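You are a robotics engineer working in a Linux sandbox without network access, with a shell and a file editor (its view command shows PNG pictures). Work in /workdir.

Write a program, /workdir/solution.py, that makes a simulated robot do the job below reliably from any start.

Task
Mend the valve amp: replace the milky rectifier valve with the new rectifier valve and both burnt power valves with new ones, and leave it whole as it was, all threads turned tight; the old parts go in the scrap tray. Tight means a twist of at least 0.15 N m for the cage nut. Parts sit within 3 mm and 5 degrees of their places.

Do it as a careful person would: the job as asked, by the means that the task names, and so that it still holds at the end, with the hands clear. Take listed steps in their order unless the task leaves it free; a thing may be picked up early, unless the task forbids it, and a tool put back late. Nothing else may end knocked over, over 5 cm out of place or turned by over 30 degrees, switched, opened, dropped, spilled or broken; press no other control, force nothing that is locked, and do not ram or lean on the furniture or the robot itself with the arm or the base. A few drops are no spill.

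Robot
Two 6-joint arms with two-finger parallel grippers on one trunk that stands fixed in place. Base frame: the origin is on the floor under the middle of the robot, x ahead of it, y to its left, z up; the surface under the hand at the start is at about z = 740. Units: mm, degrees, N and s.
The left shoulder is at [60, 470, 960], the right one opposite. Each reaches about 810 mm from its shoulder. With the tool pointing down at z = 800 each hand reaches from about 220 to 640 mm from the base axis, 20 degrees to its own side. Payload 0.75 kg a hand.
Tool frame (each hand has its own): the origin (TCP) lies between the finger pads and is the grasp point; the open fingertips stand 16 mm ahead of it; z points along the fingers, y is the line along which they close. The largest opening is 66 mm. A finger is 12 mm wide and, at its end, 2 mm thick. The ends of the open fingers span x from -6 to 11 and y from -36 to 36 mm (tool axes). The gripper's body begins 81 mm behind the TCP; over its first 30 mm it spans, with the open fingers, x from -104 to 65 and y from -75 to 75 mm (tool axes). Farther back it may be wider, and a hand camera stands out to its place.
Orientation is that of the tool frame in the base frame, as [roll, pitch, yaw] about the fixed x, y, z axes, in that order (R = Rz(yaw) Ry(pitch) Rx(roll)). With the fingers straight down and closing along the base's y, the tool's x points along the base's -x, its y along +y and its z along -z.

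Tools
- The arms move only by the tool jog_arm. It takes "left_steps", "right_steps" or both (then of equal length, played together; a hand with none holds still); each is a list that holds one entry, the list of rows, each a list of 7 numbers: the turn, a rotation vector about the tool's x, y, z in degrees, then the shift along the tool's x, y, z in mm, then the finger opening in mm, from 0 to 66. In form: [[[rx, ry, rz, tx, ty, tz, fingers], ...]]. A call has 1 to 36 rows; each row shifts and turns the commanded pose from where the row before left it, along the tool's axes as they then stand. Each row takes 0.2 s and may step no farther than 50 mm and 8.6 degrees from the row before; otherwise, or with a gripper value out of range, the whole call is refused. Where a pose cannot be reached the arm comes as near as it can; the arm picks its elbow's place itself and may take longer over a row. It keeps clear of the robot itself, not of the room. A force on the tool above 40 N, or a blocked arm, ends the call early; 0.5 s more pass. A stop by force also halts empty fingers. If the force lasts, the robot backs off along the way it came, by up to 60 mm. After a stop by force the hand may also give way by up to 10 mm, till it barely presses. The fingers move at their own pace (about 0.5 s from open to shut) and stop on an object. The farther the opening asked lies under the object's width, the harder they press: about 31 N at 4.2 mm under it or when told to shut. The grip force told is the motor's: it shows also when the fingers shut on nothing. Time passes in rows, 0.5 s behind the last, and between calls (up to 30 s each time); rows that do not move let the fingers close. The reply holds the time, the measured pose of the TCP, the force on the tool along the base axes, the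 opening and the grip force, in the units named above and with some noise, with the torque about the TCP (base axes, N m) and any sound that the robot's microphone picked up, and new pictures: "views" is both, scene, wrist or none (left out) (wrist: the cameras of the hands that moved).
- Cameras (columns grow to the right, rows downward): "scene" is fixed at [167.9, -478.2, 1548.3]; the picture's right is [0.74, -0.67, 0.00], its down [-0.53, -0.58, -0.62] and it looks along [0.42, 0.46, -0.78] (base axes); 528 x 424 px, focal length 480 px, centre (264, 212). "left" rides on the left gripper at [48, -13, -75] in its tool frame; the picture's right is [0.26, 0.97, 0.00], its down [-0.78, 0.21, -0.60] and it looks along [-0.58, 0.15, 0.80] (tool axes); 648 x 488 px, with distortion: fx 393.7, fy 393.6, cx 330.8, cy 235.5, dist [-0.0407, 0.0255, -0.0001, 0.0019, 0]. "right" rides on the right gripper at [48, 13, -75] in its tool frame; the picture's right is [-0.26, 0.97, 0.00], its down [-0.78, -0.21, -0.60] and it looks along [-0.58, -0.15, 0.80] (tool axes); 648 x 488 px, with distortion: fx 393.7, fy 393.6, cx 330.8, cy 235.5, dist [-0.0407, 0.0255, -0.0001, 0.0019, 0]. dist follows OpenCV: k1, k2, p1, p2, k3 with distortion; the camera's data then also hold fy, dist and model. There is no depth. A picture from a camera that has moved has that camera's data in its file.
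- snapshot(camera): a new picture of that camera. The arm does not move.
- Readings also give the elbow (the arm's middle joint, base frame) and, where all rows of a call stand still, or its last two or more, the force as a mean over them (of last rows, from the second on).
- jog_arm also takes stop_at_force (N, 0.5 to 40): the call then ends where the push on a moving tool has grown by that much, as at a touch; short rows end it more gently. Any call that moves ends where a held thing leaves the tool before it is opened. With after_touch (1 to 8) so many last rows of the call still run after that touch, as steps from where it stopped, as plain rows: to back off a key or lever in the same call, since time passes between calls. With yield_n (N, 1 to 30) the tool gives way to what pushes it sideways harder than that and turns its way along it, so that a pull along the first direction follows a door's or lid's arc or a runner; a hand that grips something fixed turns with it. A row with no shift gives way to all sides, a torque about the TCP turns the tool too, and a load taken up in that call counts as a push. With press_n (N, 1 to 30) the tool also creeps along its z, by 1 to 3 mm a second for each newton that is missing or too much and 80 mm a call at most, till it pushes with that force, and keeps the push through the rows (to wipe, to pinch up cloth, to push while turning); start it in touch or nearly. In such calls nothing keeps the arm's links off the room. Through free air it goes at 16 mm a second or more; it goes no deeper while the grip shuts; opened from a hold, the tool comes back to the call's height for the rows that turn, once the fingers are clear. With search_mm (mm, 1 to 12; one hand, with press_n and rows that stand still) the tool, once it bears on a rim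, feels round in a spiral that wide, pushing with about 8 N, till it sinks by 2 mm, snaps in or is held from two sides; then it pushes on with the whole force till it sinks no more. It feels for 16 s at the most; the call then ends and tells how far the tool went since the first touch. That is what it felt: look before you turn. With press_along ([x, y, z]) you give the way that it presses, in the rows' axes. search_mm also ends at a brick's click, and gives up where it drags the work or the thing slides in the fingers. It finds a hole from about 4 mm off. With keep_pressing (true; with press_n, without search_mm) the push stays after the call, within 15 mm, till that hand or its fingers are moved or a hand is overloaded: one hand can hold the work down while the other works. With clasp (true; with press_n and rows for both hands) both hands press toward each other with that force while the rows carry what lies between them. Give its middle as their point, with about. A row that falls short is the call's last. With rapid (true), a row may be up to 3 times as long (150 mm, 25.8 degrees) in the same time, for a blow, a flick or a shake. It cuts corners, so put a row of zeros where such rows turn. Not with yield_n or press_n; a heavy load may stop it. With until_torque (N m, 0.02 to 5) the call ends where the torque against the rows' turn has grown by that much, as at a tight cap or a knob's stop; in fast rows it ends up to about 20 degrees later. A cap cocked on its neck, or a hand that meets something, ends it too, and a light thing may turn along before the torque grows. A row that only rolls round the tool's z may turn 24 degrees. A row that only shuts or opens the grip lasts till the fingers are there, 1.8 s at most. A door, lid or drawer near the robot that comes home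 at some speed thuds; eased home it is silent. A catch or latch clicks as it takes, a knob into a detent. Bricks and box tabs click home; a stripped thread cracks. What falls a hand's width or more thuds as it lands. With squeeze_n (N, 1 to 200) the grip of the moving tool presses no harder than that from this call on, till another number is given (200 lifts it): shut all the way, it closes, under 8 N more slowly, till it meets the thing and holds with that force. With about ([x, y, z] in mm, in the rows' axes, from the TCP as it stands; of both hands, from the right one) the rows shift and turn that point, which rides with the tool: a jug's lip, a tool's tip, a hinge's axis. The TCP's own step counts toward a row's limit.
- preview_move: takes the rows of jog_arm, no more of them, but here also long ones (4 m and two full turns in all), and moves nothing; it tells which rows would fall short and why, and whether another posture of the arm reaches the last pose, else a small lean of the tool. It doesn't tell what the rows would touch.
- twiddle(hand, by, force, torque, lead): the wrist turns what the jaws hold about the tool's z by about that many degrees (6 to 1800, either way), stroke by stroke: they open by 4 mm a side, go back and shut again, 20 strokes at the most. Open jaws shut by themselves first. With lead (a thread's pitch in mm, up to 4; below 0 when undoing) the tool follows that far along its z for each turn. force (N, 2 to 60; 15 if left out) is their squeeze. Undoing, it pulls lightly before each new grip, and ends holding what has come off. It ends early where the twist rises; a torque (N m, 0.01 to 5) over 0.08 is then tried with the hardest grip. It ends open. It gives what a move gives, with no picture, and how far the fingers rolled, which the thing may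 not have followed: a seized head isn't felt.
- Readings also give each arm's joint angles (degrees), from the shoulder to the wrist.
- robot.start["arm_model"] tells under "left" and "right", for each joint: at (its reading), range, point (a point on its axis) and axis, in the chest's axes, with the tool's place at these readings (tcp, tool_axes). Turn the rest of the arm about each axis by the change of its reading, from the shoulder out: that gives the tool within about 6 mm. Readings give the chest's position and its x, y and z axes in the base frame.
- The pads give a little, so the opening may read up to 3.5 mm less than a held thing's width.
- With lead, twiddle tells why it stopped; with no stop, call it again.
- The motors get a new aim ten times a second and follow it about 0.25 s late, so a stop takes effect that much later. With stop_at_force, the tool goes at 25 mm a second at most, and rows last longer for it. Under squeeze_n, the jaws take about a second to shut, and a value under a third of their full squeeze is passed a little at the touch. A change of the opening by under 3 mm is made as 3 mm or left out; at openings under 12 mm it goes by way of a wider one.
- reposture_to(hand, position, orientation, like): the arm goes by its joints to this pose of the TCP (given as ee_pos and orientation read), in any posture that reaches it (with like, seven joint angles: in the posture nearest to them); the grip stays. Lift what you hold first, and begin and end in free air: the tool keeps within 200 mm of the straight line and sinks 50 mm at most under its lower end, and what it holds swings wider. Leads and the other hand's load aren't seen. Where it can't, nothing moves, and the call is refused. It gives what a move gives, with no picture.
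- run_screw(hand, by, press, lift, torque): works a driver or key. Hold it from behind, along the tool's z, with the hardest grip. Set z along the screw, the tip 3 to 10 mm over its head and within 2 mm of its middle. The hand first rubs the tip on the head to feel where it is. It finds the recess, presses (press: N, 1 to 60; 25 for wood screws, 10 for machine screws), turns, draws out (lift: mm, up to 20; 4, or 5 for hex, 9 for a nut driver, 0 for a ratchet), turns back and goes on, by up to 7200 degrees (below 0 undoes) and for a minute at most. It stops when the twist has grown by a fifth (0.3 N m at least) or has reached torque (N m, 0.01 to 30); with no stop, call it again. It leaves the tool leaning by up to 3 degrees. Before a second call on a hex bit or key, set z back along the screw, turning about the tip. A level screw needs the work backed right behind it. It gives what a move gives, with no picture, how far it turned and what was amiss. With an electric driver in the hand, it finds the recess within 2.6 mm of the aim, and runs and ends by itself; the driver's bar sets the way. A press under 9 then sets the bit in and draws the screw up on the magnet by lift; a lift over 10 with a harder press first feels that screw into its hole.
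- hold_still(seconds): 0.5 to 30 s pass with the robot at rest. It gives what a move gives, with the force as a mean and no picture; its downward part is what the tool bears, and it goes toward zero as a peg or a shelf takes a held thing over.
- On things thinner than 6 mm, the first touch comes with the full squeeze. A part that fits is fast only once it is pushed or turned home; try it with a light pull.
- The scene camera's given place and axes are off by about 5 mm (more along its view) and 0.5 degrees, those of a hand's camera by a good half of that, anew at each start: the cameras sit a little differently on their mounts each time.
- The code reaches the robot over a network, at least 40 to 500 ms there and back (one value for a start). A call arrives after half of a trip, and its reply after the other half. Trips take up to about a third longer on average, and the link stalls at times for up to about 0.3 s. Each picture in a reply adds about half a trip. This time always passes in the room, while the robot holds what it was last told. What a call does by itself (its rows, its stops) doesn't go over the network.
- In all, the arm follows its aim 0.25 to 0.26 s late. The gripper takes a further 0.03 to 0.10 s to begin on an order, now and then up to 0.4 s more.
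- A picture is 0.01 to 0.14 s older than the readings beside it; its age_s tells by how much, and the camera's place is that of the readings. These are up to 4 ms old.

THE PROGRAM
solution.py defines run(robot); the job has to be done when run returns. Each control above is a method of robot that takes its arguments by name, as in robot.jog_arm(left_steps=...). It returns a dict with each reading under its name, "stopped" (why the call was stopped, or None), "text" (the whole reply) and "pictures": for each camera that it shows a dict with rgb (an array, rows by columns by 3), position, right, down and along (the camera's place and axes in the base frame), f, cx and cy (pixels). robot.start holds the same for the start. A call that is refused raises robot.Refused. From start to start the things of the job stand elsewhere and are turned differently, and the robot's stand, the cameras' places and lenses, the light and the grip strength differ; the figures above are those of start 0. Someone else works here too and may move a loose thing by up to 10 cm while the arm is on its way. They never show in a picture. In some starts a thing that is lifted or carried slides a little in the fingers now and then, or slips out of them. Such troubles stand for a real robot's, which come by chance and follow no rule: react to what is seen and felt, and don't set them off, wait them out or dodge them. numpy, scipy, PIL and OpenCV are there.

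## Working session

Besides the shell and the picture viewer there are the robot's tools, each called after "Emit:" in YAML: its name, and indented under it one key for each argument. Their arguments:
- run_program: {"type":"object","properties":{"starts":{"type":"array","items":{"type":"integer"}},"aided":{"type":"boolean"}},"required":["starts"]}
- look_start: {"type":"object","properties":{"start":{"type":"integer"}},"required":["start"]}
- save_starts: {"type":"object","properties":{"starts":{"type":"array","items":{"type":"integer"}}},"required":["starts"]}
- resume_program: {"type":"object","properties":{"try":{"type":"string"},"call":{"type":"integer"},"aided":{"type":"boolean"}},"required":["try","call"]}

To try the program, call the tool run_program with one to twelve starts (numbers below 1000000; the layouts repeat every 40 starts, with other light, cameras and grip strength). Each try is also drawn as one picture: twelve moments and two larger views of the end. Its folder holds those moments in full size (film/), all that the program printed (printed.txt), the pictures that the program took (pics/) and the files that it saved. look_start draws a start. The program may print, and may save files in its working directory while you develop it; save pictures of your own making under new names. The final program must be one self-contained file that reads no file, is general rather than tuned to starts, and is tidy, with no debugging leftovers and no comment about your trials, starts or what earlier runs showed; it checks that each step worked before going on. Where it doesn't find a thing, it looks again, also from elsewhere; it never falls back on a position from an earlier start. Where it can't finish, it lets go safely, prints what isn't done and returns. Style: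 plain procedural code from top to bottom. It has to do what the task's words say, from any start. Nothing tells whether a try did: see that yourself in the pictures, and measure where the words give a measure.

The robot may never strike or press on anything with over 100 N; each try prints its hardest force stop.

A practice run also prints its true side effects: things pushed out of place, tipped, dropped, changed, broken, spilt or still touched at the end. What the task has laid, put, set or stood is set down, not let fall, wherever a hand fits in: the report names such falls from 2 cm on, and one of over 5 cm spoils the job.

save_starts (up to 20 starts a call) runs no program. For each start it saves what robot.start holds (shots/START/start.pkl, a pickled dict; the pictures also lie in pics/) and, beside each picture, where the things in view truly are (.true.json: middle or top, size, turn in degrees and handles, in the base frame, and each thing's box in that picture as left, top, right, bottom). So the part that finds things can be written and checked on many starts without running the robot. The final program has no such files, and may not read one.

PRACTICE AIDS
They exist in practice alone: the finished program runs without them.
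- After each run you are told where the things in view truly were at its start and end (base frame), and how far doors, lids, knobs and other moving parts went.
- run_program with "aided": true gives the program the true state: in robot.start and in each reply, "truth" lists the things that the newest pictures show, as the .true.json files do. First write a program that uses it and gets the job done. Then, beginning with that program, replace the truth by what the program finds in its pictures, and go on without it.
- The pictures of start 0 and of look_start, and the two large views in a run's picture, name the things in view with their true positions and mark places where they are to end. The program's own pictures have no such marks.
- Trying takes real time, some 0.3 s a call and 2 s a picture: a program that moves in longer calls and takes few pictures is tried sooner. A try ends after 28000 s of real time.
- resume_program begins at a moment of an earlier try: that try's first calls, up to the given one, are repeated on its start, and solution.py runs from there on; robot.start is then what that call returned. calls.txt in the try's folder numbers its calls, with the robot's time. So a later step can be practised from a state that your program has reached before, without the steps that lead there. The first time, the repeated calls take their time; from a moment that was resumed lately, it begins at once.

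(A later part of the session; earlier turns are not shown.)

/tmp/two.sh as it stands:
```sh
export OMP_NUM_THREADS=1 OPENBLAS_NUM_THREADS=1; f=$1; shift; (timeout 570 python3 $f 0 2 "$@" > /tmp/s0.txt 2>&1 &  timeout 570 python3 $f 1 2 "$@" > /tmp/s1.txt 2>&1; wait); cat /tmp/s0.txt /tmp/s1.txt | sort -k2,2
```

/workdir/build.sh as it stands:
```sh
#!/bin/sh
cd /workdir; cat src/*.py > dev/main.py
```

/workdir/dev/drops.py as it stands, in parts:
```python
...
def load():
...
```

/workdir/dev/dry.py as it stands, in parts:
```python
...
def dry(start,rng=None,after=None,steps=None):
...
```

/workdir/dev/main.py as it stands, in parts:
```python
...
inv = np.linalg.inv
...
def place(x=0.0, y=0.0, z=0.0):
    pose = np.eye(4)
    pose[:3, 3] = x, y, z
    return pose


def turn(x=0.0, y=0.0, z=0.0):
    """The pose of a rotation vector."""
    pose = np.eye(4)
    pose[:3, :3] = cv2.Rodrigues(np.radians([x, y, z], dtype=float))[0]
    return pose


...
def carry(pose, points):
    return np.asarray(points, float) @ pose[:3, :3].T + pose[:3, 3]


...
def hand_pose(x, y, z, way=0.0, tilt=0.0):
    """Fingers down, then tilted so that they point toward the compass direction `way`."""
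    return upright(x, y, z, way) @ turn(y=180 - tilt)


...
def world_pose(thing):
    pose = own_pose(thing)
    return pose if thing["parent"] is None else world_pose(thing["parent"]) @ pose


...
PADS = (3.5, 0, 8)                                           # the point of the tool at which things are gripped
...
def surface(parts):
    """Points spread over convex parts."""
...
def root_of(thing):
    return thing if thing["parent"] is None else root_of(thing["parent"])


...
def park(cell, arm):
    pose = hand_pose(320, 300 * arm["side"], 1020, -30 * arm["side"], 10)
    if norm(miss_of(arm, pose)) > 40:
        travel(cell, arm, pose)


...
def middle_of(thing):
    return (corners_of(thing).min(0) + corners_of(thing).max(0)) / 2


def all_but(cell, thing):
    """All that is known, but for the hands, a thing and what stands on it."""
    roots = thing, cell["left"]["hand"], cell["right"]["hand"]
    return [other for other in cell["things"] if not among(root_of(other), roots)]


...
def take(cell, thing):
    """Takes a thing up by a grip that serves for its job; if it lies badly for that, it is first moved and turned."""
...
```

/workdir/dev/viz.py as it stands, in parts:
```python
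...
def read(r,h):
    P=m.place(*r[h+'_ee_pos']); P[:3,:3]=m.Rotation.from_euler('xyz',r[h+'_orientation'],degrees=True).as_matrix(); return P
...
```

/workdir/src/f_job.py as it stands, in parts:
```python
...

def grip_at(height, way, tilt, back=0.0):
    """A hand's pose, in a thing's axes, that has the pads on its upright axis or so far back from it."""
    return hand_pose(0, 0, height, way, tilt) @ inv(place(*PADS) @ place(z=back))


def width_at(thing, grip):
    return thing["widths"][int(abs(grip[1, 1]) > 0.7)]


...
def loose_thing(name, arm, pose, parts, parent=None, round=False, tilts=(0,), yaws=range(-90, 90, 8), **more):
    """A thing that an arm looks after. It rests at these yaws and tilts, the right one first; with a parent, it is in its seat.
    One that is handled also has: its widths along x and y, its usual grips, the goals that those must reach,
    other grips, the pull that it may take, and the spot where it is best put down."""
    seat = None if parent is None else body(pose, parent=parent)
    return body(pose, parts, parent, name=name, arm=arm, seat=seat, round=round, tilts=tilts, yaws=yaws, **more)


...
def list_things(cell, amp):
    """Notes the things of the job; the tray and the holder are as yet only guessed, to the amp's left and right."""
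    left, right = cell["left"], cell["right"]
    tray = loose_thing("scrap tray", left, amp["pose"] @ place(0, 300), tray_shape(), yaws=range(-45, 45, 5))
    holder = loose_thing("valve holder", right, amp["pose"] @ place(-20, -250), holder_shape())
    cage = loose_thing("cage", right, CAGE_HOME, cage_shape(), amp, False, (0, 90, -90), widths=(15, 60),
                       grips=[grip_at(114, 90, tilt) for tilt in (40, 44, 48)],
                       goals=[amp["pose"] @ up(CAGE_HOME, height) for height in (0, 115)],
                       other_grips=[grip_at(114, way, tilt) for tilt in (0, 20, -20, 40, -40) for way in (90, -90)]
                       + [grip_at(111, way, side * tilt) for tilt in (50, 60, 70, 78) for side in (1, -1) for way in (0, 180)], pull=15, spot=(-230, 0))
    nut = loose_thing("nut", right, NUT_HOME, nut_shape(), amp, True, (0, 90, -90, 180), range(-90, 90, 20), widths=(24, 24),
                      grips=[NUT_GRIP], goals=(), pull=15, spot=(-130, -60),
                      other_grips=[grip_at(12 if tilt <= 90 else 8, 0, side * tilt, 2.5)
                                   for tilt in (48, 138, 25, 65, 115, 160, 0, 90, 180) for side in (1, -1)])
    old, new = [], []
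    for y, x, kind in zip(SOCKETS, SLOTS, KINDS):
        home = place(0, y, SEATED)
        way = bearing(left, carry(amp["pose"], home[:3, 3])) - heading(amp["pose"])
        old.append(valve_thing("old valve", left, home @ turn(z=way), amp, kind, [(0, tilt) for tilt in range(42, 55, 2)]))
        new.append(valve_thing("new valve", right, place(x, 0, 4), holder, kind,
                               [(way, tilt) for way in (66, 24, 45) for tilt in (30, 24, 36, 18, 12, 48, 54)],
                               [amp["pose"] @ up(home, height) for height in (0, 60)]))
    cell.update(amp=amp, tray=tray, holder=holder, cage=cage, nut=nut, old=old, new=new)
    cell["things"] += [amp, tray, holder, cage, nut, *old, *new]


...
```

```bash
cd /workdir && awk -F'[][ ]' '$2>=358 && $2<=378' runs/045_start113/trace.txt | grep -v "truth \(new\|milky\|burnt\|scrap\|valve h\)" | cut -c1-190; grep "truth cage nut" runs/045_start113/trace.txt | head -3; python3 dev/matestat.py cage '045_*'; python3 dev/matestat.py nut '045_*'
```

```text
[358 859s] LOOK check_home ok amp 0.92/301 r[ 0.   0.1 -0.5  0.  -0.1  0.1] l[ 0.2 -0.1 -0.  -0.  -0.   0. ] cage 0.84/245 d[ 0.4  0.2  0.  -0.1 -0.2 -0.2] 2.4s
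[358 859s] HOME cage [ 0.4  0.2  0.  -0.1 -0.2 -0.2]
[358 859s] checkpoint s10
[358 859s] APPROACH right nut grip 90/15 [ 364.2 -112.3  749. ] -2/0
[359 865s] travel<park l 17  [ 324.1  301.4 1023.3] F [ 1.5 -0.8  1.3] Tz 0.01 gap 65.8  
[360 869s] travel<approach r 17  [ 370.4 -128.   834.6] F [-2.4 -1.6 -0.3] Tz -0.01 gap 66.0  
[361 869s] LOOK sight ok amp 0.94/168 r[ 0.1 -0.5  0.3 -0.2 -0.   0.1] nut 0.94/101 d[ 0.  -0.2  0.   0.   0.  -0.1] 2.1s
[362 872s] move<approach r 7  [ 371.2 -120.5  796.6] F [-2.1 -0.6 -0.6] Tz 0.0 gap 66.0  
[363 872s] LOOK sight FAILED amp 0.95/126 r[ 0.6 -0.1  0.  -0.2 -0.2 -0. ] nut 0.04/99 d[0. 0. 0. 0. 0. 0.] 5.1s
[363 872s] Trouble: the nut isn't where it was.
[363 872s] checkpoint t363
[364 872s] RECOVER
[364 872s]   truth valve cage [501.0, -49.0, 854.0] -90.0 0
[364 872s]   truth cage nut [348.0, -15.0, 749.0] 179.0 0
[364 872s]   truth valve amplifier [540.0, -50.0, 800.0] -90.0 0
[365 876s] hold_still r 0 {'seconds': 0.5} [ 371.6 -119.9  797.1] F [-1.  -0.9  0.1] Tz 0.02 gap 66.0  
[366 877s] hold_still r 0 {'seconds': 0.5} [ 371.8 -119.9  797.2] F [-0.9 -0.7  0.2] Tz 0.02 gap 66.0  
[367 878s] set_grip<let_go r 4  [ 372.4 -119.7  797.3] F [0.8 1.  0. ] Tz 0.01 gap 66.0  
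[368 881s] move<release r 11  [ 374.5 -132.8  864.3] F [-1.5 -0.9 -0.1] Tz 0.0 gap 66.0  
[369 883s] set_grip<release r 4  [ 374.7 -132.7  864.6] F [-0.8 -0.8 -0.8] Tz 0.0 gap 66.0  
[370 887s] travel<peer r 18  [ 258.6 -194.5 1024.1] F [-0.1 -1.1 -0.7] Tz -0.01 gap 66.0  
[371 887s] LOOK survey_view ok amp 0.93/179 r[ 0.2 -0.2  0.2  0.1 -0.1 -0.1] 1.5s
[371 887s] HUNT nut [340.3 -18.6 749. ] -1/0 0.93/40 1 views 5s
[372 895s] travel<peer r 19  [334.  -54.2 819.8] F [ 0.5  1.8 -0.6] Tz 0.01 gap 66.0  
[373 895s] LOOK survey_view ok amp 0.90/78 r[ 0.3  0.1  0.  -0.2 -0.2 -0. ] 1.8s
[373 895s] HUNT nut [340.6 -17.8 749. ] -1/0 0.95/138 2 views 7s
[374 895s] LOOK confirm ok amp 0.93/76 r[ 0.4  0.  -0.1 -0.   0.1  0. ] nut 0.97/97 d[0.1 0.3 0.  0.  0.  0.1] 4.0s
[374 895s] SETTLE nut [340.7 -17.5 749. ] -1/0 -> [340.7 -17.5 749. ] -1/0 
[374 895s]   truth cage nut [348.0, -15.0, 749.0] 179.0 0
[374 895s] APPROACH right nut grip 90/15 [340.7 -17.5 749. ] -1/0
[375 904s] travel<approach r 11  [347.5 -35.9 827. ] F [-0.1 -1.1 -1. ] Tz -0.03 gap 66.0  
[376 904s] LOOK sight ok amp 0.91/79 r[ 0.6 -0.1 -0.2 -0.1 -0.  -0. ] nut 0.90/102 d[ 0.  -0.1  0.   0.   0.  -0. ] 1.2s
[377 907s] move<approach r 7  [350.6 -25.9 798.4] F [1.4 1.5 0.3] Tz 0.02 gap 66.0  
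[378 907s] LOOK sight ok amp 0.74/48 r[ 0.7 -0.1 -0.3 -0.2 -0.1 -0.1] nut 0.91/125 d[ 0.  -0.3  0.   0.   0.   0.1] 1.4s
[105 337s]   truth cage nut [372.0, -110.0, 749.0] -178.0 0
[106 337s]   truth cage nut [372.0, -110.0, 749.0] -178.0 0
[364 872s]   truth cage nut [348.0, -15.0, 749.0] 179.0 0
45_start110 cage 3 hover [ 0.1  0.2 71.7  0.   0.2  0.1] touch [ 1.2  1.2 69.1  0.4 -0.3  0.4] end [ 0.6  8.3 62.6  1.3 -0.4  0.1]
45_start110 cage 1 hover [ 0.  -0.2 72.3 -0.1 -0.2  0. ] touch [-2.1 -1.5 61.6 -0.4  0.2  0.2] end [-0.3  0.7 53.9  0.2 -0.   0.2]
45_start111 cage 1 hover [ 0.2 -0.7 72.9 -0.1  0.1 -0.1] touch [-0.9 -1.5 63.6 -0.3  0.2  0. ] end [ 0.8  0.3 53.1 -0.  -0.3  0. ]
45_start112 cage 1 hover [ 1.2  1.  75.8 -0.  -0.3 -0. ] touch [-1.1 -0.5 62.7 -0.3  0.1  0.2] end [ 0.5  1.4 53.8  0.2 -0.2 -0. ]
45_start113 cage 1 hover [-0.4 -0.5 72.6 -0.1  0.  -0. ] touch [-1.6  0.1 63.5 -0.2  0.2  0.3] end [ 0.4  1.6 53.6  0.5  0.1 -0.1]
45_start114 cage 1 hover [-0.1 -0.2 73.5 -0.1 -0.1 -0. ] touch [-0.9 -1.  61.  -0.4 -0.2  0.2] end [ 1.9  2.  53.3  0.7 -0.4 -0.2]
45_start115 cage 3 hover [-0.   0.3 73.5 -0.1 -0.2  0.2] touch [-0.4  1.  67.5  0.1 -0.2  0.2] end [-0.4  1.4 53.2  0.3 -0.   0.1]
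45_start116 cage 1 hover [ 0.   0.  71.9 -0.   0.1 -0. ] touch [-1.1 -2.1 61.4 -0.4  0.2  0.2] end [ 1.7  1.3 52.1  0.5 -0.1 -0.2]
45_start117 cage 1 hover [-0.2 -0.6 72.1 -0.1  0.1 -0. ] touch [-1.8 -1.  60.2 -0.3  0.5  0.2] end [ 0.9  2.5 54.   0.7  0.   0.1]
45_start118 cage 1 hover [-0.6 -0.1 73.7 -0.   0.  -0.1] touch [-0.9 -1.8 61.4 -0.4  0.1  0.4] end [-0.   0.1 53.4  0.3  0.   0.2]
45_start119 cage 1 hover [-1.   0.3 73.5  0.   0.1  0.2] touch [-2.  -0.8 60.9 -0.2  0.4  0.2] end [ 0.1  0.5 53.8  0.1 -0.1 -0.1]
45_start110 nut 1 hover [   0.4 -124.1   74.9    0.3    0.2   -0. ] touch [  -0.6 -123.1   63.7   -0.2    0.4    0. ] end [  -0.1 -123.3   62.6   -0.1    0.2   -0.1]
45_start111 nut 1 hover [  -0.2 -123.6   74.4   -0.1   -0.2   -0.1] touch [  -1.8 -124.6   64.2   -0.3    0.4    0.1] end [  -0.9 -124.4   62.4   -0.1    0.4    0. ]
45_start112 nut 2 hover [   0.7 -124.2   75.4   -0.3    0.2    0. ] touch [  -0.3 -123.7   68.1    0.1   -0.1   -0. ] end [   0.2 -123.2   62.6    0.1   -0.2   -0.1]
45_start113 nut 2 hover [  -0.9 -124.    74.7   -1.5    0.1    0.2] touch [  -0.9 -124.7   69.1    0.1    0.1   -0.2] end [  -0.2 -123.1   62.5    0.3   -0.    -0.1]
45_start114 nut 1 hover [  -0.1 -122.7   74.3    0.4    0.2   -0. ] touch [  -0.4 -123.2   66.8    0.2   -0.2   -0.1] end [   0.5 -123.2   62.7    0.2   -0.1   -0.1]
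45_start115 nut 1 hover [   0.6 -123.3   74.8   -0.4   -0.3    0.4] touch [  -0.3 -123.5   66.9    0.1   -0.2   -0. ] end [   0.3 -123.    63.5    0.2   -0.2   -0.2]
45_start116 nut 1 hover [  -0.3 -123.4   74.7    0.2   -0.1    0.2] touch [  -0.9 -125.1   64.8   -0.3    0.2    0.1] end [  -0.6 -124.6   62.3   -0.3    0.1   -0. ]
45_start117 nut 1 hover [   0.2 -124.    75.8   -0.1   -0.3    0.2] touch [  -0.1 -123.5   64.2   -0.2    0.1    0. ] end [   0.6 -123.5   61.6   -0.2   -0.     0. ]
45_start118 nut 1 hover [  -0.3 -123.9   74.3    0.1    0.1    0. ] touch [  -1.3 -124.9   66.1   -0.     0.2   -0. ] end [  -0.6 -124.5   62.    -0.1    0.3   -0. ]
45_start119 nut 1 hover [  -0.5 -123.9   74.1   -0.2    0.1   -0.1] touch [  -0.9 -123.8   63.8   -0.2    0.3    0.3] end [  -0.9 -123.7   62.2   -0.2    0.2    0.2]
```

```bash
cd /workdir && cat dev/dry.py dev/reach2.py
```

```text
"""kinematic dry run of the job: ideal arms, looks always succeed"""
import sys,pickle,time,json,glob; sys.path.insert(0,'/workdir/dev')
import main as m; from main import *
np.set_printoptions(precision=0,suppress=True,linewidth=200)
def holder_of(s):
    for f in glob.glob(f'/workdir/shots/{s}/pics/*.true.json'):
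        j=json.load(open(f)); j=j if isinstance(j,list) else j.get('things',j)
        for t in j:
            if t['name']=='valve holder': return upright(*t['centre'][:2],740,t['yaw']+90)
    return upright(545,-307,740,-6)
LOG=[]; CELL=[None]; CHECK=False; WIDTH={'left':0,'right':0}
def play(arm,steps,rest=2,**k):
    f=sys._getframe(1); n=[]
    while f and f.f_code.co_filename.endswith('main.py'): n.append(f.f_code.co_name); f=f.f_back
    poses=[true_pose(arm,j) for j,_ in steps]
    c=clearance(CELL[0],arm,poses).min() if CHECK else 0
    set_joints(arm,forward(arm,steps[-1][0])); arm['aim']=forward(arm,steps[-1][0]); arm['grip']=steps[-1][1]
    arm['gap']=max(steps[-1][1],WIDTH[arm['name']]); arm['hand']['parts']=hand_shape(arm['gap']); arm['force']=np.zeros(3); arm['heard']='snap'
    LOG.append(f"{arm['name'][0]} {'<'.join(x for x in n if x!='follow')} n={len(steps)} top={max(p[2,3] for p in poses):.0f} {where(arm)[:3,3]} q{arm['joints']} c={c:.0f}")
def look(cell,arms,loose=(),*a,**k):
    for t in cell['things']: t['match'],t['seen']=1,100
    return True
def find(cell,t):
    t['pose']=HOLDER[0] if t is cell['holder'] else TRAY[0]
    park(cell,other_arm(cell,t['arm'])); assert peer(cell,t['arm'],t['pose'][:3,3],330)
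_lift=m.lift
def lift(arm,t,g,*a): WIDTH[arm['name']]=width_at(t,g)-1.6; return _lift(arm,t,g,*a)
def pull(arm,h,most): move(arm,up(where(arm),h)); return True
def lower(arm,pose,most=15): move(arm,pose)
def find_amp(cell,arm):
    travel(cell, arm, facing(arm, (520, 0, TABLE + 40), -30 * arm["side"], 8, 450))
    return inv(place(501,-50,740))@where(arm),place(501,-50,740)
m.play=play; m.look=look; m.lift=lift; m.pull=pull; m.lower=lower; m.learn_lag=lambda *a:None; m.find_amp=find_amp; m.learn_warp=lambda a:None; m.find=find
m.push=lambda arm,poses,f,p=None: move(arm,up(poses[-1],-3))
m.twirl=lambda arm,nut,way,r,t: (move(arm,world_pose(nut)@NUT_GRIP),way>0)[1]
_ap=m.approach; GR=[]
def approach(cell,arm,t,g):
    P=world_pose(t)@g
    GR.append(f"{arm['name'][0]}.{t['name'][:3]} {heading(g):.0f}/{180-lean(g):.0f}:{ease(arm,P,P@place(z=-70),*[x@g for x in t['goals'] if t.get('well_held')]):.0f}/{clearance(cell,arm,[P],opening_for(t,g),[t])[0]:.0f}"); return _ap(cell,arm,t,g)
m.approach=approach
_rel=m.release
def release(arm,parent=None):
    t=arm['load']
    if t is not None and parent is None: GR.append(f"down@{world_pose(t)[:2,3]}/{lean(world_pose(t)):.0f}")
    _rel(arm,parent)
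m.release=release
HOLDER=[None]; TRAY=[place(537,230,740)]
def dry(start,rng=None,after=None,steps=None):
    class R: pass
    r=R(); r.start=pickle.load(open(f'/workdir/shots/{start}/start.pkl','rb'))
    arms=new_arm(r,'left'),new_arm(r,'right')
    cell=CELL[0]=dict(left=arms[0],right=arms[1],lost=None,things=[a['hand'] for a in arms]+[body(np.eye(4),stand_shape())]); LOG.clear(); GR.clear(); HOLDER[0]=holder_of(start)
    for a in arms:
        a['lag']*=0
        if rng is not None: a['warp'][:9]=rng.normal(size=9)*[1.5,.8,1,3.5,2,2.5,12,10,3]; set_joints(a,forward(a,a['joints']))
    for k,(text,step,*args) in enumerate(STEPS[:steps]):
        try:
            step(cell,*args)
            if after: after(cell,k)
        except Trouble as t: return f'{text}: {t} | '+LOG[-1]
if __name__=='__main__':
    for s in range(int(sys.argv[1]),40,int(sys.argv[2])):
        t=time.time(); print(s,holder_of(s)[:2,3],round(heading(holder_of(s))),dry(s,np.random.default_rng(s),steps=12),*(GR if s<2 else GR[7:]),f'{time.time()-t:.0f}s',flush=True)
"""dry rescue of fallen old valves"""
import sys,time; sys.path.insert(0,'/workdir/dev')
import reach, dry, main as m; from main import *
dry.CHECK=True
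for name,start,k,P in reach.S[int(sys.argv[1])::int(sys.argv[2])]:
    dry.CHECK=False; cell,thing=reach.scene(start,k,P); dry.CHECK=True; dry.GR.clear(); dry.LOG.clear(); t=time.time()
    at=f"{carry(thing['pose'],middle_of(thing))-(501,-50,740)} {heading(thing['pose']):.0f}/{lean(P):.0f}"
    try: scrap_valve(cell,k); r='ok'
    except Trouble as e: r=str(e)
    print('x',name,f'old{k}',at,r,*dry.GR,f'{time.time()-t:.0f}s',[l.split('c=')[-1] for l in dry.LOG if 'scrap_valve' in l.split()[1].split('<')[:2] or 'lower' in l],flush=True)
```

```bash
cd /workdir && cat > dev/moved.py <<'EOF'
"""dry: a loose thing is shifted by 100 mm just before the step that needs it"""
import sys,time,copy; sys.path.insert(0,'/workdir/dev')
import dry, main as m; from main import *
def free(cell,thing):
    pts=np.concatenate([carry(world_pose(t),surface([p for p in t['parts'] if p['solid']])) for t in cell['things'] if root_of(t) is thing])
    for o in all_but(cell,thing):
        there=carry(inv(world_pose(o)),pts)
        for s in o['parts']:
            if s['solid'] and ((there@s['planes'][:,:3].T+s['planes'][:,3]).max(1)<3).any(): return False
    return True
CASES=[(name,k,last,a) for name,k,last in (('cage',9,11),('nut',10,12),('tray',3,7),('holder',6,10)) for a in range(0,360,30)]
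which=sys.argv[3:] or ['cage','nut','tray','holder']
CASES=[c for c in CASES if c[0] in which]
class Skip(Exception): pass
for n,(name,k,last,a) in list(enumerate(CASES))[int(sys.argv[1])::int(sys.argv[2])]:
    t=time.time(); at=[]
    def after(cell,j):
        if j==k:
            th=cell[name]; P=th['pose']
            for d in (100,80,60,40):
                th['pose']=place(d*np.cos(np.radians(a)),d*np.sin(np.radians(a)))@P
                if free(cell,th): break
            else: raise Skip()
            at.append((d,th['pose'][:2,3])); dry.GR.clear()
    try: r=dry.dry(n%40,np.random.default_rng(n),after,last)
    except Skip: r='skip'
    print('x',f'{name}{a:03d}',at,r,*(dry.GR if r!='skip' else ()),f'{time.time()-t:.0f}s',flush=True)
EOF
sh /tmp/two.sh dev/moved.py | cut -c1-260
```

```text
x cage000 [(100, array([371., -48.]))] None r.cag 90/40:21/-9 11s
x cage030 [(60, array([323., -18.]))] None r.cag 90/40:21/-10 11s
x cage060 [(100, array([321.,  39.]))] None r.cag 90/40:24/-11 11s
x cage090 [(100, array([271.,  52.]))] None r.cag 90/40:19/22 11s
x cage120 [(100, array([221.,  39.]))] None r.cag 90/40:8/26 11s
x cage150 [(80, array([202.,  -8.]))] None r.cag 90/48:9/14 10s
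x cage180 [(60, array([211., -48.]))] None r.cag 90/48:14/19 10s
x cage210 [(80, array([202., -88.]))] None r.cag 90/44:13/14 11s
x cage240 [(100, array([ 221., -134.]))] None r.cag 90/44:15/26 11s
x cage270 [(100, array([ 271., -148.]))] None r.cag 90/40:16/30 11s
x cage300 [(100, array([ 321., -134.]))] None r.cag 90/40:21/30 10s
x cage330 [(60, array([323., -78.]))] None r.cag 90/40:23/7 11s
x holder000 [(100, array([ 583., -263.]))] None r.new 24/30:16/17 r.new 66/18:18/7 r.new 66/30:33/30 10s
x holder030 [(40, array([ 558., -247.]))] None r.new 24/30:15/10 r.new 66/18:17/7 r.new 66/30:31/30 10s
x holder060 [(40, array([ 575., -261.]))] None r.new 66/30:14/8 r.new 66/18:14/7 r.new 66/30:21/30 10s
x holder090 [] skip 8s
x holder120 [(40, array([ 464., -267.]))] None r.new 66/30:17/8 r.new 66/18:18/7 r.new 66/30:29/30 10s
x holder150 [(100, array([ 375., -247.]))] None r.new 66/30:18/8 r.new 66/18:17/7 r.new 66/12:19/30 10s
x holder180 [(100, array([ 366., -304.]))] None r.new 66/30:19/8 r.new 66/18:20/7 r.new 66/30:16/30 10s
x holder210 [(100, array([ 358., -329.]))] None r.new 66/30:19/8 r.new 66/18:20/7 r.new 66/30:20/30 10s
x holder240 [(100, array([ 388., -392.]))] None r.new 66/30:19/8 r.new 66/18:20/7 r.new 66/30:23/30 10s
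x holder270 [(100, array([ 515., -392.]))] None r.new 66/30:16/8 r.new 66/18:17/7 r.new 66/30:31/30 11s
x holder300 [(100, array([ 508., -370.]))] None r.new 66/30:24/8 r.new 66/18:25/7 r.new 66/30:31/30 11s
x holder330 [(100, array([ 561., -347.]))] None r.new 66/30:21/8 r.new 66/18:22/7 r.new 66/30:28/30 11s
x nut000 [(60, array([ 431., -109.]))] None r.nut -0/48:27/4 down@[ 371. -105.]/0 r.nut 90/15:29/6 18s
x nut030 [(80, array([440., -69.]))] None r.nut -0/48:21/1 down@[ 376. -118.]/3 r.nut 90/15:14/6 21s
x nut060 [(100, array([421., -23.]))] None r.nut -0/48:18/4 down@[ 371. -105.]/0 r.nut 90/15:28/6 18s
x nut090 [(100, array([371.,  -9.]))] None r.nut 90/15:23/6 14s
x nut120 [(100, array([321., -23.]))] None r.nut 90/15:27/6 12s
x nut150 [(100, array([284., -59.]))] None r.nut 90/15:19/6 11s
x nut180 [(100, array([ 271., -109.]))] None r.nut 90/15:17/6 12s
x nut210 [(100, array([ 284., -159.]))] None r.nut 90/15:17/6 12s
x nut240 [(100, array([ 321., -196.]))] None r.nut 90/15:21/6 12s
x nut270 [(100, array([ 371., -209.]))] None r.nut 90/15:24/6 12s
x nut300 [(100, array([ 421., -196.]))] None r.nut 90/15:20/6 12s
x nut330 [(60, array([ 423., -139.]))] None r.nut 90/15:26/1 13s
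x tray000 [(100, array([637., 230.]))] None l.old -0/42:11/21 l.old -0/42:16/21 l.old -0/44:13/30 10s
x tray030 [(100, array([624., 280.]))] None l.old -0/42:10/21 l.old -0/42:15/21 l.old -0/46:13/30 10s
x tray060 [(100, array([587., 317.]))] scrap the milky rectifier valve: the left arm can't reach its place | l travel<scrap_valve n=35 top=934 [566. 355. 843.] q[-14.  28. 109.  56.   9. 108.] c=0 l.old -0/42:9/21 7s
x tray090 [(100, array([537., 330.]))] None l.old -0/42:13/21 l.old -0/42:18/21 l.old -0/50:9/30 8s
x tray120 [(100, array([487., 317.]))] None l.old -0/42:11/21 l.old -0/42:16/21 l.old -0/46:13/30 8s
x tray150 [(100, array([450., 280.]))] None l.old -0/42:12/21 l.old -0/42:17/21 l.old -0/48:12/30 7s
x tray180 [(100, array([437., 230.]))] None l.old -0/42:16/21 l.old -0/42:16/21 l.old -0/52:8/30 7s
x tray210 [(100, array([450., 180.]))] None l.old -0/42:10/21 l.old -0/42:16/21 l.old -0/46:11/30 7s
x tray240 [(60, array([507., 178.]))] None l.old -0/42:13/21 l.old -0/42:19/21 l.old -0/46:13/30 8s
x tray270 [(40, array([537., 190.]))] None l.old -0/42:16/21 l.old -0/42:17/21 l.old -0/50:9/30 8s
x tray300 [(60, array([567., 178.]))] None l.old -0/42:12/21 l.old -0/42:17/21 l.old -0/48:9/30 9s
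x tray330 [(100, array([624., 180.]))] None l.old -0/42:12/21 l.old -0/42:17/21 l.old -0/48:8/30 10s
```

```bash
cd /workdir && cat dev/reach.py; cat > dev/nutmap.py <<'EOF'
"""dry: can a fallen nut be taken, at places along obstacles and in the open?"""
import sys,time,copy; sys.path.insert(0,'/workdir/dev')
import dry, main as m; from main import *
keep={}
def after(cell,j): keep['cell']=cell
stage=int(sys.argv[3]) if len(sys.argv)>3 else 11
dry.dry(3,np.random.default_rng(1),after,stage)
base=keep['cell']; base['nut']['parent']=None; 
for a in 'left','right': base[a]['robot']=None; park(base,base[a])
def free(cell,thing):
    pts=carry(world_pose(thing),surface([p for p in thing['parts'] if p['solid']]))
    for o in all_but(cell,thing):
        there=carry(inv(world_pose(o)),pts)
        for s in o['parts']:
            if s['solid'] and ((there@s['planes'][:,:3].T+s['planes'][:,3]).max(1)<-0.2).any(): return False
    return True
rng=np.random.default_rng(5); cases=[]
for y in range(-250,151,20): cases.append(('front',np.array([380.,y,740]),np.array([1,0,0])))
for y in range(-250,151,80): cases.append(('slab',np.array([260.,y,740]),np.array([-1,0,0])))
for x in range(460,640,40): cases.append(('side',np.array([x,-222.,740]),np.array([0,1,0])))
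for x in range(400,520,40): cases.append(('holder',np.array([x,-225.,740]),np.array([0,-1,0])))
for x,y,d in ((470,-185,(0,1,0)),(530,-185,(0,1,0)),(555,-185,(0,1,0)),(555,-160,(1,0,0)),(548,-130,(0,1,0)),(501,-155,(0,1,0))): cases.append(('deck',np.array([x,y,794.]),np.array(d)))
cases=[(*c,rng.uniform(-180,180),t) for c in cases for t in (90,rng.choice([0,180]))]
for n,(name,p,d,yaw,tilt) in list(enumerate(cases))[int(sys.argv[1])::int(sys.argv[2])]:
    cell=dry.CELL[0]=copy.deepcopy(base); nut=cell['nut']; st=turn(z=yaw)@turn(y=tilt)@place(*-middle_of(nut))
    p=p+(0,0,12.3 if tilt==90 else 9.3); t=time.time(); dry.GR.clear()
    for k in range(90):
        nut['pose']=place(*(p+d*(k+2)))@st
        if not free(cell,nut): break
    nut['pose']=place(*(p+d*k))@st; at=p+d*k
    try: take(cell,nut); r='ok'
    except Trouble as e: r='FAIL '+str(e)
    print('x',f'{n:03d}',name,at,f'{yaw:.0f}/{tilt}',r,*dry.GR[:2],f'{time.time()-t:.0f}s',flush=True)
EOF
sh /tmp/two.sh dev/nutmap.py | cut -c1-200
```

```text
"""which fallen valves can be gripped, by which family of grips"""
import sys,pickle,time,os; sys.path.insert(0,'/workdir/dev')
import dry, drops, main as m; from main import *
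T=pickle.load(open('/workdir/dev/truefit3.pkl','rb'))
D=[r for r in sorted(drops.load(),key=lambda r:r['name']) if r['name'][:3]=='old' and r['t']['tilt']>10]
S=[(r['file'][9:-4],int(r['file'].split('/')[0][9:]),int(r['name'][3]),inv(r['W'])@T[r['file']]) for r in D]
def lying(c,yaw,k): return place(*c)@turn(z=yaw+90)@turn(y=93)@place(z=-KINDS[k]['height']/2)
S+=[('42_2',2,1,lying((556,18,809),8,1)),('42_6',6,2,lying((547,-135,809),-163,2)),('42_9',9,0,lying((606,146,776),-70,0))]
def scene(start,k,P):
    assert dry.dry(start,None,steps=4+k) is None
    cell=dry.CELL[0]; thing=cell['old'][k]; z=P[:3,2]
    thing.update(pose=place(*P[:3,3])@turn(z=np.degrees(np.arctan2(z[1],z[0])))@turn(y=lean(P)),parent=None)
    for a in 'left','right': park(cell,cell[a])
    return cell,thing
if __name__=='__main__':
  for name,start,k,P in S[int(sys.argv[1])::int(sys.argv[2])]:
    cell,thing=scene(start,k,P); H=thing['kind']['height']; out=[]
    TI=(90,70,110,50,130,35,145)
    fam=dict(now=thing['other_grips'],
             base=[grip_at(h,0,s*t) for h in (H-32,H-18,22) for t in TI for s in (1,-1)],
             back=[grip_at(h,0,s*t,4) for h in (H-32,H-18,22) for t in TI for s in (1,-1)],
             swivel=[grip_at(h,0,s*t,3)@place(*PADS)@turn(z=w)@inv(place(*PADS)) for h in (H-32,H-18,22) for t in TI for s in (1,-1) for w in (25,-25)],
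             shift=[grip_at(h,0,s*t,3)@place(y=w) for h in (H-32,H-18,22) for t in TI for s in (1,-1) for w in (6,-6)])
    for f,G in fam.items():
        c=choose_grip(cell,[cell['left'],cell['right']],thing,thing['pose'],G,(),4,1)
        if c: out.append(f+':'+c[0]['name'][0]); break
    print('x',name,f'old{k}',carry(thing['pose'],middle_of(thing))-(501,-50,740),f"{heading(thing['pose']):.0f}/{lean(P):.0f}",*out,flush=True)
x 000 front [ 394. -250.  752.] 111/90 ok r.nut -0/48:24/2 down@[ 371. -105.]/0 2s
x 001 front [ 385. -250.  749.] 6/180 ok r.nut -0/138:20/3 down@[ 322. -112.]/90 4s
x 002 front [ 469. -230.  752.] -77/90 ok r.nut -0/65:29/3 down@[ 371. -105.]/10 4s
x 003 front [ 469. -230.  749.] -161/180 ok r.nut -0/160:31/2 down@[ 320. -109.]/105 8s
x 004 front [ 452. -210.  752.] -33/90 FAIL the nut can't be reached 1s
x 005 front [ 452. -210.  749.] -164/0 ok r.nut 90/15:19/5 1s
x 006 front [ 445. -190.  752.] -162/90 FAIL the nut can't be reached 1s
x 007 front [ 444. -190.  749.] 180/0 FAIL the nut can't be reached 2s
x 008 front [ 425. -170.  752.] -96/90 FAIL the nut can't be reached 1s
x 009 front [ 422. -170.  749.] -23/0 ok r.nut 90/15:30/6 1s
x 010 front [ 446. -150.  752.] 171/90 FAIL the nut can't be reached 1s
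x 011 front [ 444. -150.  749.] 143/180 FAIL the nut can't be reached 2s
x 012 front [ 442. -130.  752.] -39/90 FAIL the nut can't be reached 1s
x 013 front [ 444. -130.  749.] -3/180 FAIL the nut can't be reached 2s
x 014 front [ 441. -110.  752.] 64/90 FAIL the nut can't be reached 1s
x 015 front [ 444. -110.  749.] -158/180 FAIL the nut can't be reached 2s
x 016 front [433. -90. 752.] -82/90 FAIL the nut can't be reached 1s
x 017 front [434. -90. 749.] 137/180 ok r.nut -0/138:9/3 down@[ 322. -112.]/90 4s
x 018 front [444. -70. 752.] -157/90 FAIL the nut can't be reached 1s
x 019 front [444. -70. 749.] 65/180 FAIL the nut can't be reached 2s
x 020 front [437. -50. 752.] -98/90 FAIL the nut can't be reached 1s
x 021 front [433. -50. 749.] 142/0 ok r.nut -0/48:10/4 down@[ 371. -105.]/0 5s
x 022 front [434. -30. 752.] 134/90 ok l.nut -0/65:3/2 down@[ 375. -112.]/10 3s
x 023 front [439. -30. 749.] -173/180 ok r.nut -0/138:19/2 down@[ 322. -112.]/90 4s
x 024 front [447. -10. 752.] -180/90 FAIL the nut can't be reached 1s
x 025 front [444. -10. 749.] 1/180 FAIL the nut can't be reached 2s
x 026 front [430.  10. 752.] -23/90 ok l.nut -0/138:17/4 down@[ 371. -107.]/90 6s
x 027 front [434.  10. 749.] -107/180 ok r.nut -0/138:14/3 down@[ 322. -112.]/90 5s
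x 028 front [444.  30. 752.] 110/90 FAIL the nut can't be reached 1s
x 029 front [444.  30. 749.] -66/180 FAIL the nut can't be reached 2s
x 030 front [444.  50. 752.] -126/90 FAIL the nut can't be reached 1s
x 031 front [444.  50. 749.] 71/0 ok l.nut -0/48:19/4 down@[ 376. -113.]/0 2s
x 032 front [444.  70. 752.] 108/90 FAIL the nut can't be reached 1s
x 033 front [444.  70. 749.] -95/180 ok l.nut -0/138:17/2 down@[ 371. -107.]/90 6s
x 034 front [442.  90. 752.] -65/90 FAIL the nut can't be reached 1s
x 035 front [444.  90. 749.] 108/0 ok l.nut -0/48:21/4 down@[ 376. -113.]/0 2s
x 036 front [446. 110. 752.] 2/90 ok l.nut -0/138:24/4 down@[ 371. -107.]/90 6s
x 037 front [452. 110. 749.] -95/180 ok l.nut -0/138:10/3 down@[ 371. -107.]/90 6s
x 038 front [469. 130. 752.] -175/90 FAIL the nut can't be reached 1s
x 039 front [469. 130. 749.] 156/180 ok l.nut -0/160:21/3 down@[ 371. -109.]/105 11s
x 040 front [452. 150. 752.] 124/90 FAIL the nut can't be reached 1s
x 041 front [450. 150. 749.] -48/180 ok l.nut -0/138:21/3 down@[ 371. -107.]/90 5s
x 042 slab [ 183. -250.  752.] 162/90 ok r.nut -0/115:33/1 down@[ 371. -110.]/90 6s
x 043 slab [ 183. -250.  749.] -36/0 ok r.nut -0/48:6/3 down@[ 371. -105.]/0 3s
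x 044 slab [ 182. -170.  752.] 20/90 ok r.nut -0/65:36/2 down@[ 371. -105.]/10 3s
x 045 slab [ 183. -170.  749.] -94/0 ok r.nut -0/48:17/4 down@[ 371. -105.]/0 3s
x 046 slab [183. -90. 752.] 87/90 FAIL the nut can't be reached 1s
x 047 slab [183. -90. 749.] 63/180 ok r.nut -0/138:22/3 down@[ 322. -112.]/90 5s
x 048 slab [182. -10. 752.] -13/90 ok r.nut -0/48:17/3 down@[ 371. -105.]/0 2s
x 049 slab [183. -10. 749.] -100/180 ok r.nut -0/138:16/2 down@[ 322. -112.]/90 5s
x 050 slab [183.  70. 752.] 51/90 FAIL the nut can't be reached 1s
x 051 slab [183.  70. 749.] -141/180 ok r.nut -0/160:9/2 down@[ 320. -109.]/105 8s
x 052 slab [183. 150. 752.] 49/90 FAIL the nut can't be reached 1s
x 053 slab [183. 150. 749.] -44/0 ok l.nut -0/48:19/4 down@[ 376. -113.]/0 4s
x 054 side [ 460. -213.  752.] 107/90 ok r.nut -0/115:28/2 down@[ 371. -110.]/90 8s
x 055 side [ 460. -213.  749.] -110/180 ok r.nut -0/138:26/2 down@[ 322. -112.]/90 5s
x 056 side [ 500. -213.  752.] 107/90 ok r.nut -0/115:23/2 down@[ 371. -110.]/90 7s
x 057 side [ 500. -213.  749.] -43/0 ok r.nut -0/48:22/3 down@[ 371. -105.]/0 2s
x 058 side [ 540. -213.  752.] 77/90 ok r.nut -0/138:22/2 down@[ 322. -112.]/90 4s
x 059 side [ 540. -213.  749.] 41/0 ok r.nut -0/48:19/3 down@[ 371. -105.]/0 3s
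x 060 side [ 580. -214.  752.] 177/90 FAIL the nut can't be reached 0s
x 061 side [ 580. -213.  749.] 81/0 ok r.nut 90/15:12/2 0s
x 062 side [ 620. -214.  752.] 111/90 FAIL the nut can't be reached 0s
x 063 side [ 620. -213.  749.] -125/180 ok r.nut -0/138:7/3 down@[ 322. -112.]/90 13s
x 064 holder [ 400. -246.  752.] 125/90 ok r.nut -0/65:34/2 down@[371. -97.]/90 6s
x 065 holder [ 400. -246.  749.] -36/0 ok r.nut 90/15:34/6 1s
x 066 holder [ 440. -238.  752.] 19/90 FAIL the nut can't be reached 0s
x 067 holder [ 440. -239.  749.] -7/180 ok r.nut -0/160:32/2 down@[ 320. -109.]/105 9s
x 068 holder [ 480. -231.  752.] -66/90 FAIL the nut can't be reached 0s
x 069 holder [ 480. -231.  749.] -35/180 ok r.nut -0/160:28/2 down@[ 320. -109.]/105 10s
x 070 deck [ 470. -151.  806.] -180/90 FAIL the nut can't be reached 1s
x 071 deck [ 470. -150.  803.] -29/180 ok r.nut -0/160:25/3 down@[ 372. -112.]/114 9s
x 072 deck [ 530. -153.  806.] 157/90 FAIL the nut can't be reached 1s
x 073 deck [ 530. -150.  803.] 153/0 ok r.nut 90/15:11/4 1s
x 074 deck [555. -96. 806.] -62/90 FAIL the nut can't be reached 1s
x 075 deck [555. -96. 803.] 176/180 FAIL the nut can't be reached 2s
x 076 deck [ 562. -160.  806.] 116/90 FAIL the nut can't be reached 0s
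x 077 deck [ 563. -160.  803.] -123/180 FAIL the nut can't be reached 1s
x 078 deck [548. -41. 806.] -34/90 FAIL the nut can't be reached 1s
x 079 deck [548. -41. 803.] -154/0 FAIL the nut can't be reached 2s
x 080 deck [ 501. -152.  806.] 118/90 FAIL the nut can't be reached 0s
x 081 deck [ 501. -150.  803.] -130/0 ok r.nut -0/48:26/3 down@[ 371. -105.]/0 4s
```

```bash
cd /workdir && python3 - <<'EOF'
import sys; sys.path.insert(0,'dev')
import drops
for r in sorted(drops.load(),key=lambda r:r['name']):
    if r['name'][:3] in('nut','cag'): print(r['file'],r['name'],r['t'].get('centre'),r['t'].get('yaw'),r['t'].get('tilt'))
EOF
for f in runs/04[12]*/trace.txt runs/035_start7/trace.txt runs/038_start0/trace.txt; do echo $f; grep -A14 "INJECT DROP nut\|left the tool" $f | grep "INJECT DROP nut\|truth cage nut" | cut -c1-100; done
```

```text
036_start13/drop_8.pkl cage [503.0, -54.0, 861.0] -92.0 3
036_start14/drop_8.pkl cage [301.0, -11.0, 800.0] -90.0 0
036_start15/drop_8.pkl cage [279.0, -38.0, 800.0] -89.0 0
036_start16/drop_8.pkl cage [290.0, 40.0, 769.0] -86.0 90
036_start17/drop_8.pkl cage [262.0, -55.0, 800.0] -92.0 0
036_start2/drop_8.pkl cage [360.0, -34.0, 800.0] -90.0 0
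036_start3/drop_8.pkl cage [265.0, -46.0, 800.0] -90.0 0
036_start4/drop_8.pkl cage [279.0, -118.0, 769.0] -69.0 90
036_start13/drop_0.pkl nut [538.0, -148.0, 803.0] -131.0 180
036_start14/drop_0.pkl nut [373.0, -109.0, 749.0] -44.0 0
036_start15/drop_0.pkl nut [283.0, -317.0, 751.0] 5.0 90
036_start16/drop_0.pkl nut [532.0, -149.0, 803.0] 64.0 180
036_start17/drop_0.pkl nut [539.0, -148.0, 803.0] -116.0 180
036_start2/drop_0.pkl nut [491.0, -162.0, 806.0] -80.0 0
036_start3/drop_0.pkl nut [498.0, -173.0, 812.0] 107.0 0
036_start4/drop_0.pkl nut [369.0, -107.0, 749.0] 138.0 0
runs/041_start7/trace.txt
runs/042_start1/trace.txt
runs/042_start10/trace.txt
runs/042_start11/trace.txt
runs/042_start12/trace.txt
[94 408s] INJECT DROP nut [ 503.5 -172.6  932.4]
[96 414s]   truth cage nut [499.0, -173.0, 812.0] -173.0 0
[479 1377s] INJECT DROP nut [ 374.6 -105.9  921. ]
[481 1382s]   truth cage nut [373.0, -104.0, 749.0] -88.0 0
runs/042_start13/trace.txt
runs/042_start14/trace.txt
[93 458s] INJECT DROP nut [ 507.6 -166.9  878.6]
[95 462s]   truth cage nut [540.0, -156.0, 803.0] 46.0 180
runs/042_start2/trace.txt
[96 402s] INJECT DROP nut [ 502.3 -173.5  899.1]
[98 408s]   truth cage nut [500.0, -174.0, 812.0] 155.0 0
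runs/042_start3/trace.txt
runs/042_start4/trace.txt
runs/042_start5/trace.txt
runs/042_start6/trace.txt
runs/042_start9/trace.txt
runs/035_start7/trace.txt
[90 277s]   truth cage nut [526.0, -162.0, 805.0] 126.0 90
runs/038_start0/trace.txt
[92 303s]   truth cage nut [373.0, -110.0, 749.0] -67.0 0
```

```bash
cd /workdir && python3 - <<'EOF'
import re
p='src/f_job.py'; s=open(p).read()
s=s.replace('''def grip_at(height, way, tilt, back=0.0):
    """A hand's pose, in a thing's axes, that has the pads on its upright axis or so far back from it."""
    return hand_pose(0, 0, height, way, tilt) @ inv(place(*PADS) @ place(z=back))


def width_at(thing, grip):
    return thing["widths"][int(abs(grip[1, 1]) > 0.7)]
''','''def grip_at(height, way, tilt, back=0.0, roll=0.0):
    """A hand's pose, in a thing's axes, that has the pads on its upright axis or so far back from it."""
    return hand_pose(0, 0, height, way, tilt) @ turn(z=roll) @ inv(place(*PADS) @ place(z=back))


def width_at(thing, grip):
    return thing["widths"][np.abs(grip[:3, 1]).argmax()]
''')
s=s.replace('''range(-90, 90, 20), widths=(24, 24),''','''range(-90, 90, 20), widths=(24, 24, 18),''')
s=s.replace('''for tilt in (48, 138, 25, 65, 115, 160, 0, 90, 180) for side in (1, -1)])''','''for tilt in (48, 138, 25, 65, 115, 160, 0, 90, 180) for side in (1, -1)]
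                      + [grip_at(9, 0, 90, back, roll) for back in (0, 4) for roll in (90, -90)])''')
s=s.replace("its widths along x and y,","its widths along its axes,")
open(p,'w').write(s)
p='dev/nutmap.py'; s=open(p).read()
s=s.replace("cases=[(*c,rng.uniform(-180,180),t) for c in cases for t in (90,rng.choice([0,180]))]",
"""cases=[(*c,np.degrees(np.arctan2(c[2][1],c[2][0]))+rng.choice([-90,90])+rng.normal()*25,90) for c in cases]
for k in range(40): cases.append(('deckfree',np.array([rng.uniform(480,562),rng.uniform(-190,-150),794.]),np.zeros(3),rng.uniform(-180,180),90))""")
s=s.replace("    nut['pose']=place(*(p+d*k))@st; at=p+d*k\n","    nut['pose']=place(*(p+d*k))@st; at=p+d*k\n    if name=='deckfree' and k==0: continue\n")
open(p,'w').write(s)
EOF
./build.sh; sh /tmp/two.sh dev/nutmap.py | cut -c1-200
```

```text
x 000 front [ 386. -250.  752.] 57/90 FAIL the nut can't be reached 1s
x 001 front [ 469. -230.  752.] 84/90 ok r.nut -0/90:29/4 down@[ 371. -101.]/90 12s
x 002 front [ 449. -210.  752.] 118/90 ok r.nut 45/90:19/3 down@[ 383. -112.]/90 8s
x 003 front [ 444. -190.  752.] -87/90 FAIL the nut can't be reached 2s
x 004 front [ 421. -170.  752.] 70/90 ok r.nut 45/90:32/2 down@[ 383. -112.]/90 8s
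x 005 front [ 436. -150.  752.] -71/90 FAIL the nut can't be reached 1s
x 006 front [ 443. -130.  752.] -83/90 ok r.nut 45/90:19/3 down@[ 383. -112.]/90 7s
x 007 front [ 441. -110.  752.] 59/90 FAIL the nut can't be reached 2s
x 008 front [429. -90. 752.] -50/90 ok r.nut -0/115:14/2 down@[ 371. -110.]/90 7s
x 009 front [444. -70. 752.] -85/90 FAIL the nut can't be reached 1s
x 010 front [432. -50. 752.] 88/90 ok r.nut 45/90:19/3 down@[ 380. -109.]/90 6s
x 011 front [434. -30. 752.] 61/90 ok r.nut 45/90:4/3 down@[ 383. -112.]/90 7s
x 012 front [442. -10. 752.] 78/90 FAIL the nut can't be reached 2s
x 013 front [433.  10. 752.] 72/90 ok r.nut -45/90:4/3 down@[ 377. -103.]/90 8s
x 014 front [443.  30. 752.] 88/90 FAIL the nut can't be reached 2s
x 015 front [444.  50. 752.] -105/90 ok l.nut 45/90:22/2 down@[ 380. -121.]/90 9s
x 016 front [442.  70. 752.] -69/90 ok r.nut 45/90:6/3 down@[ 376. -117.]/90 6s
x 017 front [441.  90. 752.] 49/90 ok l.nut 45/90:4/1 down@[380. -56.]/90 7s
x 018 front [453. 110. 752.] 65/90 ok l.nut 45/90:24/2 down@[ 380. -118.]/90 7s
x 019 front [469. 130. 752.] 86/90 ok l.nut -0/65:23/4 down@[ 328. -121.]/90 10s
x 020 front [449. 150. 752.] 91/90 ok l.nut 45/90:27/3 down@[275. -41.]/90 6s
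x 021 slab [ 183. -250.  752.] 269/90 ok r.nut 45/90:15/2 down@[ 383. -112.]/90 8s
x 022 slab [ 183. -170.  752.] 64/90 FAIL the nut can't be reached 2s
x 023 slab [183. -90. 752.] 80/90 ok r.nut -45/90:31/2 down@[ 380. -105.]/90 7s
x 024 slab [183. -10. 752.] 56/90 FAIL the nut can't be reached 2s
x 025 slab [183.  70. 752.] 276/90 ok l.nut 45/90:27/2 down@[380. -57.]/90 7s
x 026 slab [186. 150. 752.] 119/90 ok l.nut 45/90:36/2 down@[ 380. -121.]/90 7s
x 027 side [ 460. -213.  752.] 198/90 ok r.nut 45/90:28/2 down@[ 384. -115.]/90 12s
x 028 side [ 500. -213.  752.] 187/90 ok r.nut 45/90:25/2 down@[ 380. -109.]/90 6s
x 029 side [ 540. -213.  752.] -28/90 FAIL the nut can't be reached 1s
x 030 side [ 580. -213.  752.] 181/90 ok r.nut 45/90:13/3 down@[ 380. -109.]/90 9s
x 031 side [ 620. -216.  752.] 130/90 FAIL the nut can't be reached 1s
x 032 holder [ 400. -244.  752.] -6/90 ok r.nut 45/90:25/2 down@[ 383. -112.]/90 11s
x 033 holder [ 440. -237.  752.] -156/90 ok r.nut 45/90:32/3 down@[ 380. -116.]/90 7s
x 034 holder [ 480. -230.  752.] 18/90 ok r.nut 45/90:27/3 down@[ 383. -112.]/90 13s
x 035 deck [ 470. -149.  806.] 153/90 ok r.nut 45/90:34/3 down@[ 380. -110.]/90 14s
x 036 deck [ 530. -153.  806.] 159/90 ok r.nut 45/90:30/3 down@[ 380. -117.]/90 7s
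x 037 deck [555. -96. 806.] 36/90 FAIL the nut can't be reached 1s
x 038 deck [ 563. -160.  806.] 151/90 FAIL the nut can't be reached 1s
x 039 deck [548. -41. 806.] 16/90 FAIL the nut can't be reached 1s
x 040 deck [ 501. -151.  806.] 201/90 ok r.nut 45/90:23/2 down@[ 380. -104.]/90 7s
x 042 deckfree [ 537. -165.  806.] -44/90 ok r.nut -0/90:17/3 down@[ 371. -102.]/90 8s
x 043 deckfree [ 545. -182.  806.] -39/90 ok r.nut 45/90:15/3 down@[ 383. -112.]/90 15s
x 044 deckfree [ 545. -175.  806.] 77/90 ok r.nut -0/138:27/4 down@[ 322. -112.]/90 6s
x 045 deckfree [ 530. -152.  806.] 177/90 ok r.nut 45/90:26/3 down@[ 384. -115.]/90 12s
x 046 deckfree [ 539. -158.  806.] -125/90 ok r.nut -0/48:12/4 down@[ 371. -105.]/0 8s
x 047 deckfree [ 538. -156.  806.] -36/90 ok r.nut 45/90:21/2 down@[ 380. -116.]/90 10s
x 048 deckfree [ 525. -171.  806.] 165/90 ok r.nut 45/90:28/1 down@[ 380. -114.]/90 9s
x 051 deckfree [ 556. -177.  806.] 176/90 ok r.nut -45/90:19/2 down@[380. -99.]/90 8s
x 052 deckfree [ 495. -157.  806.] -123/90 ok r.nut -0/65:22/1 down@[ 371. -105.]/10 9s
x 053 deckfree [ 513. -187.  806.] 129/90 ok r.nut -0/138:6/4 down@[ 322. -112.]/90 8s
x 054 deckfree [ 548. -184.  806.] 10/90 ok r.nut -0/90:15/4 down@[ 379. -123.]/90 9s
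x 056 deckfree [ 489. -155.  806.] -80/90 ok r.nut -0/65:29/2 down@[ 371. -105.]/10 9s
x 057 deckfree [ 517. -188.  806.] -179/90 ok r.nut -0/48:7/3 down@[ 371. -105.]/0 5s
x 059 deckfree [ 553. -171.  806.] -16/90 ok r.nut 45/90:24/3 down@[ 380. -108.]/90 11s
x 060 deckfree [ 535. -156.  806.] -59/90 FAIL the nut can't be reached 2s
x 061 deckfree [ 545. -174.  806.] 34/90 FAIL the nut can't be reached 2s
x 062 deckfree [ 540. -170.  806.] 69/90 ok r.nut -0/138:27/4 down@[ 322. -112.]/90 7s
x 063 deckfree [ 537. -190.  806.] -166/90 ok r.nut -0/48:7/4 down@[ 371. -105.]/0 5s
x 065 deckfree [ 484. -181.  806.] 36/90 ok r.nut -0/115:16/5 down@[ 371. -103.]/90 13s
x 066 deckfree [ 553. -176.  806.] -48/90 ok r.nut 45/90:14/3 down@[ 320. -121.]/90 11s
x 067 deckfree [ 514. -163.  806.] 103/90 FAIL the nut can't be reached 2s
x 068 deckfree [ 557. -175.  806.] 74/90 FAIL the nut can't be reached 2s
x 069 deckfree [ 508. -157.  806.] -97/90 ok r.nut -0/65:30/2 down@[ 371. -105.]/10 9s
x 070 deckfree [ 551. -170.  806.] 81/90 FAIL the nut can't be reached 2s
x 071 deckfree [ 524. -177.  806.] -2/90 ok r.nut 45/90:27/2 down@[ 381. -110.]/90 14s
x 072 deckfree [ 484. -188.  806.] 11/90 ok r.nut -0/138:17/4 down@[ 322. -112.]/90 7s
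x 073 deckfree [ 519. -157.  806.] -173/90 ok r.nut 45/90:24/4 down@[ 380. -106.]/90 15s
x 074 deckfree [ 526. -170.  806.] 35/90 ok r.nut 45/90:14/2 down@[ 384. -115.]/90 17s
x 075 deckfree [ 540. -169.  806.] 23/90 ok r.nut -0/90:16/2 down@[ 379. -123.]/90 9s
x 076 deckfree [ 520. -165.  806.] -91/90 FAIL the nut can't be reached 2s
x 077 deckfree [ 525. -163.  806.] -111/90 ok r.nut -0/65:31/2 down@[ 371. -105.]/10 11s
x 078 deckfree [ 561. -160.  806.] 164/90 FAIL the nut can't be reached 2s
x 080 deckfree [ 484. -189.  806.] -91/90 ok r.nut -0/48:33/5 down@[ 371. -105.]/0 8s
```

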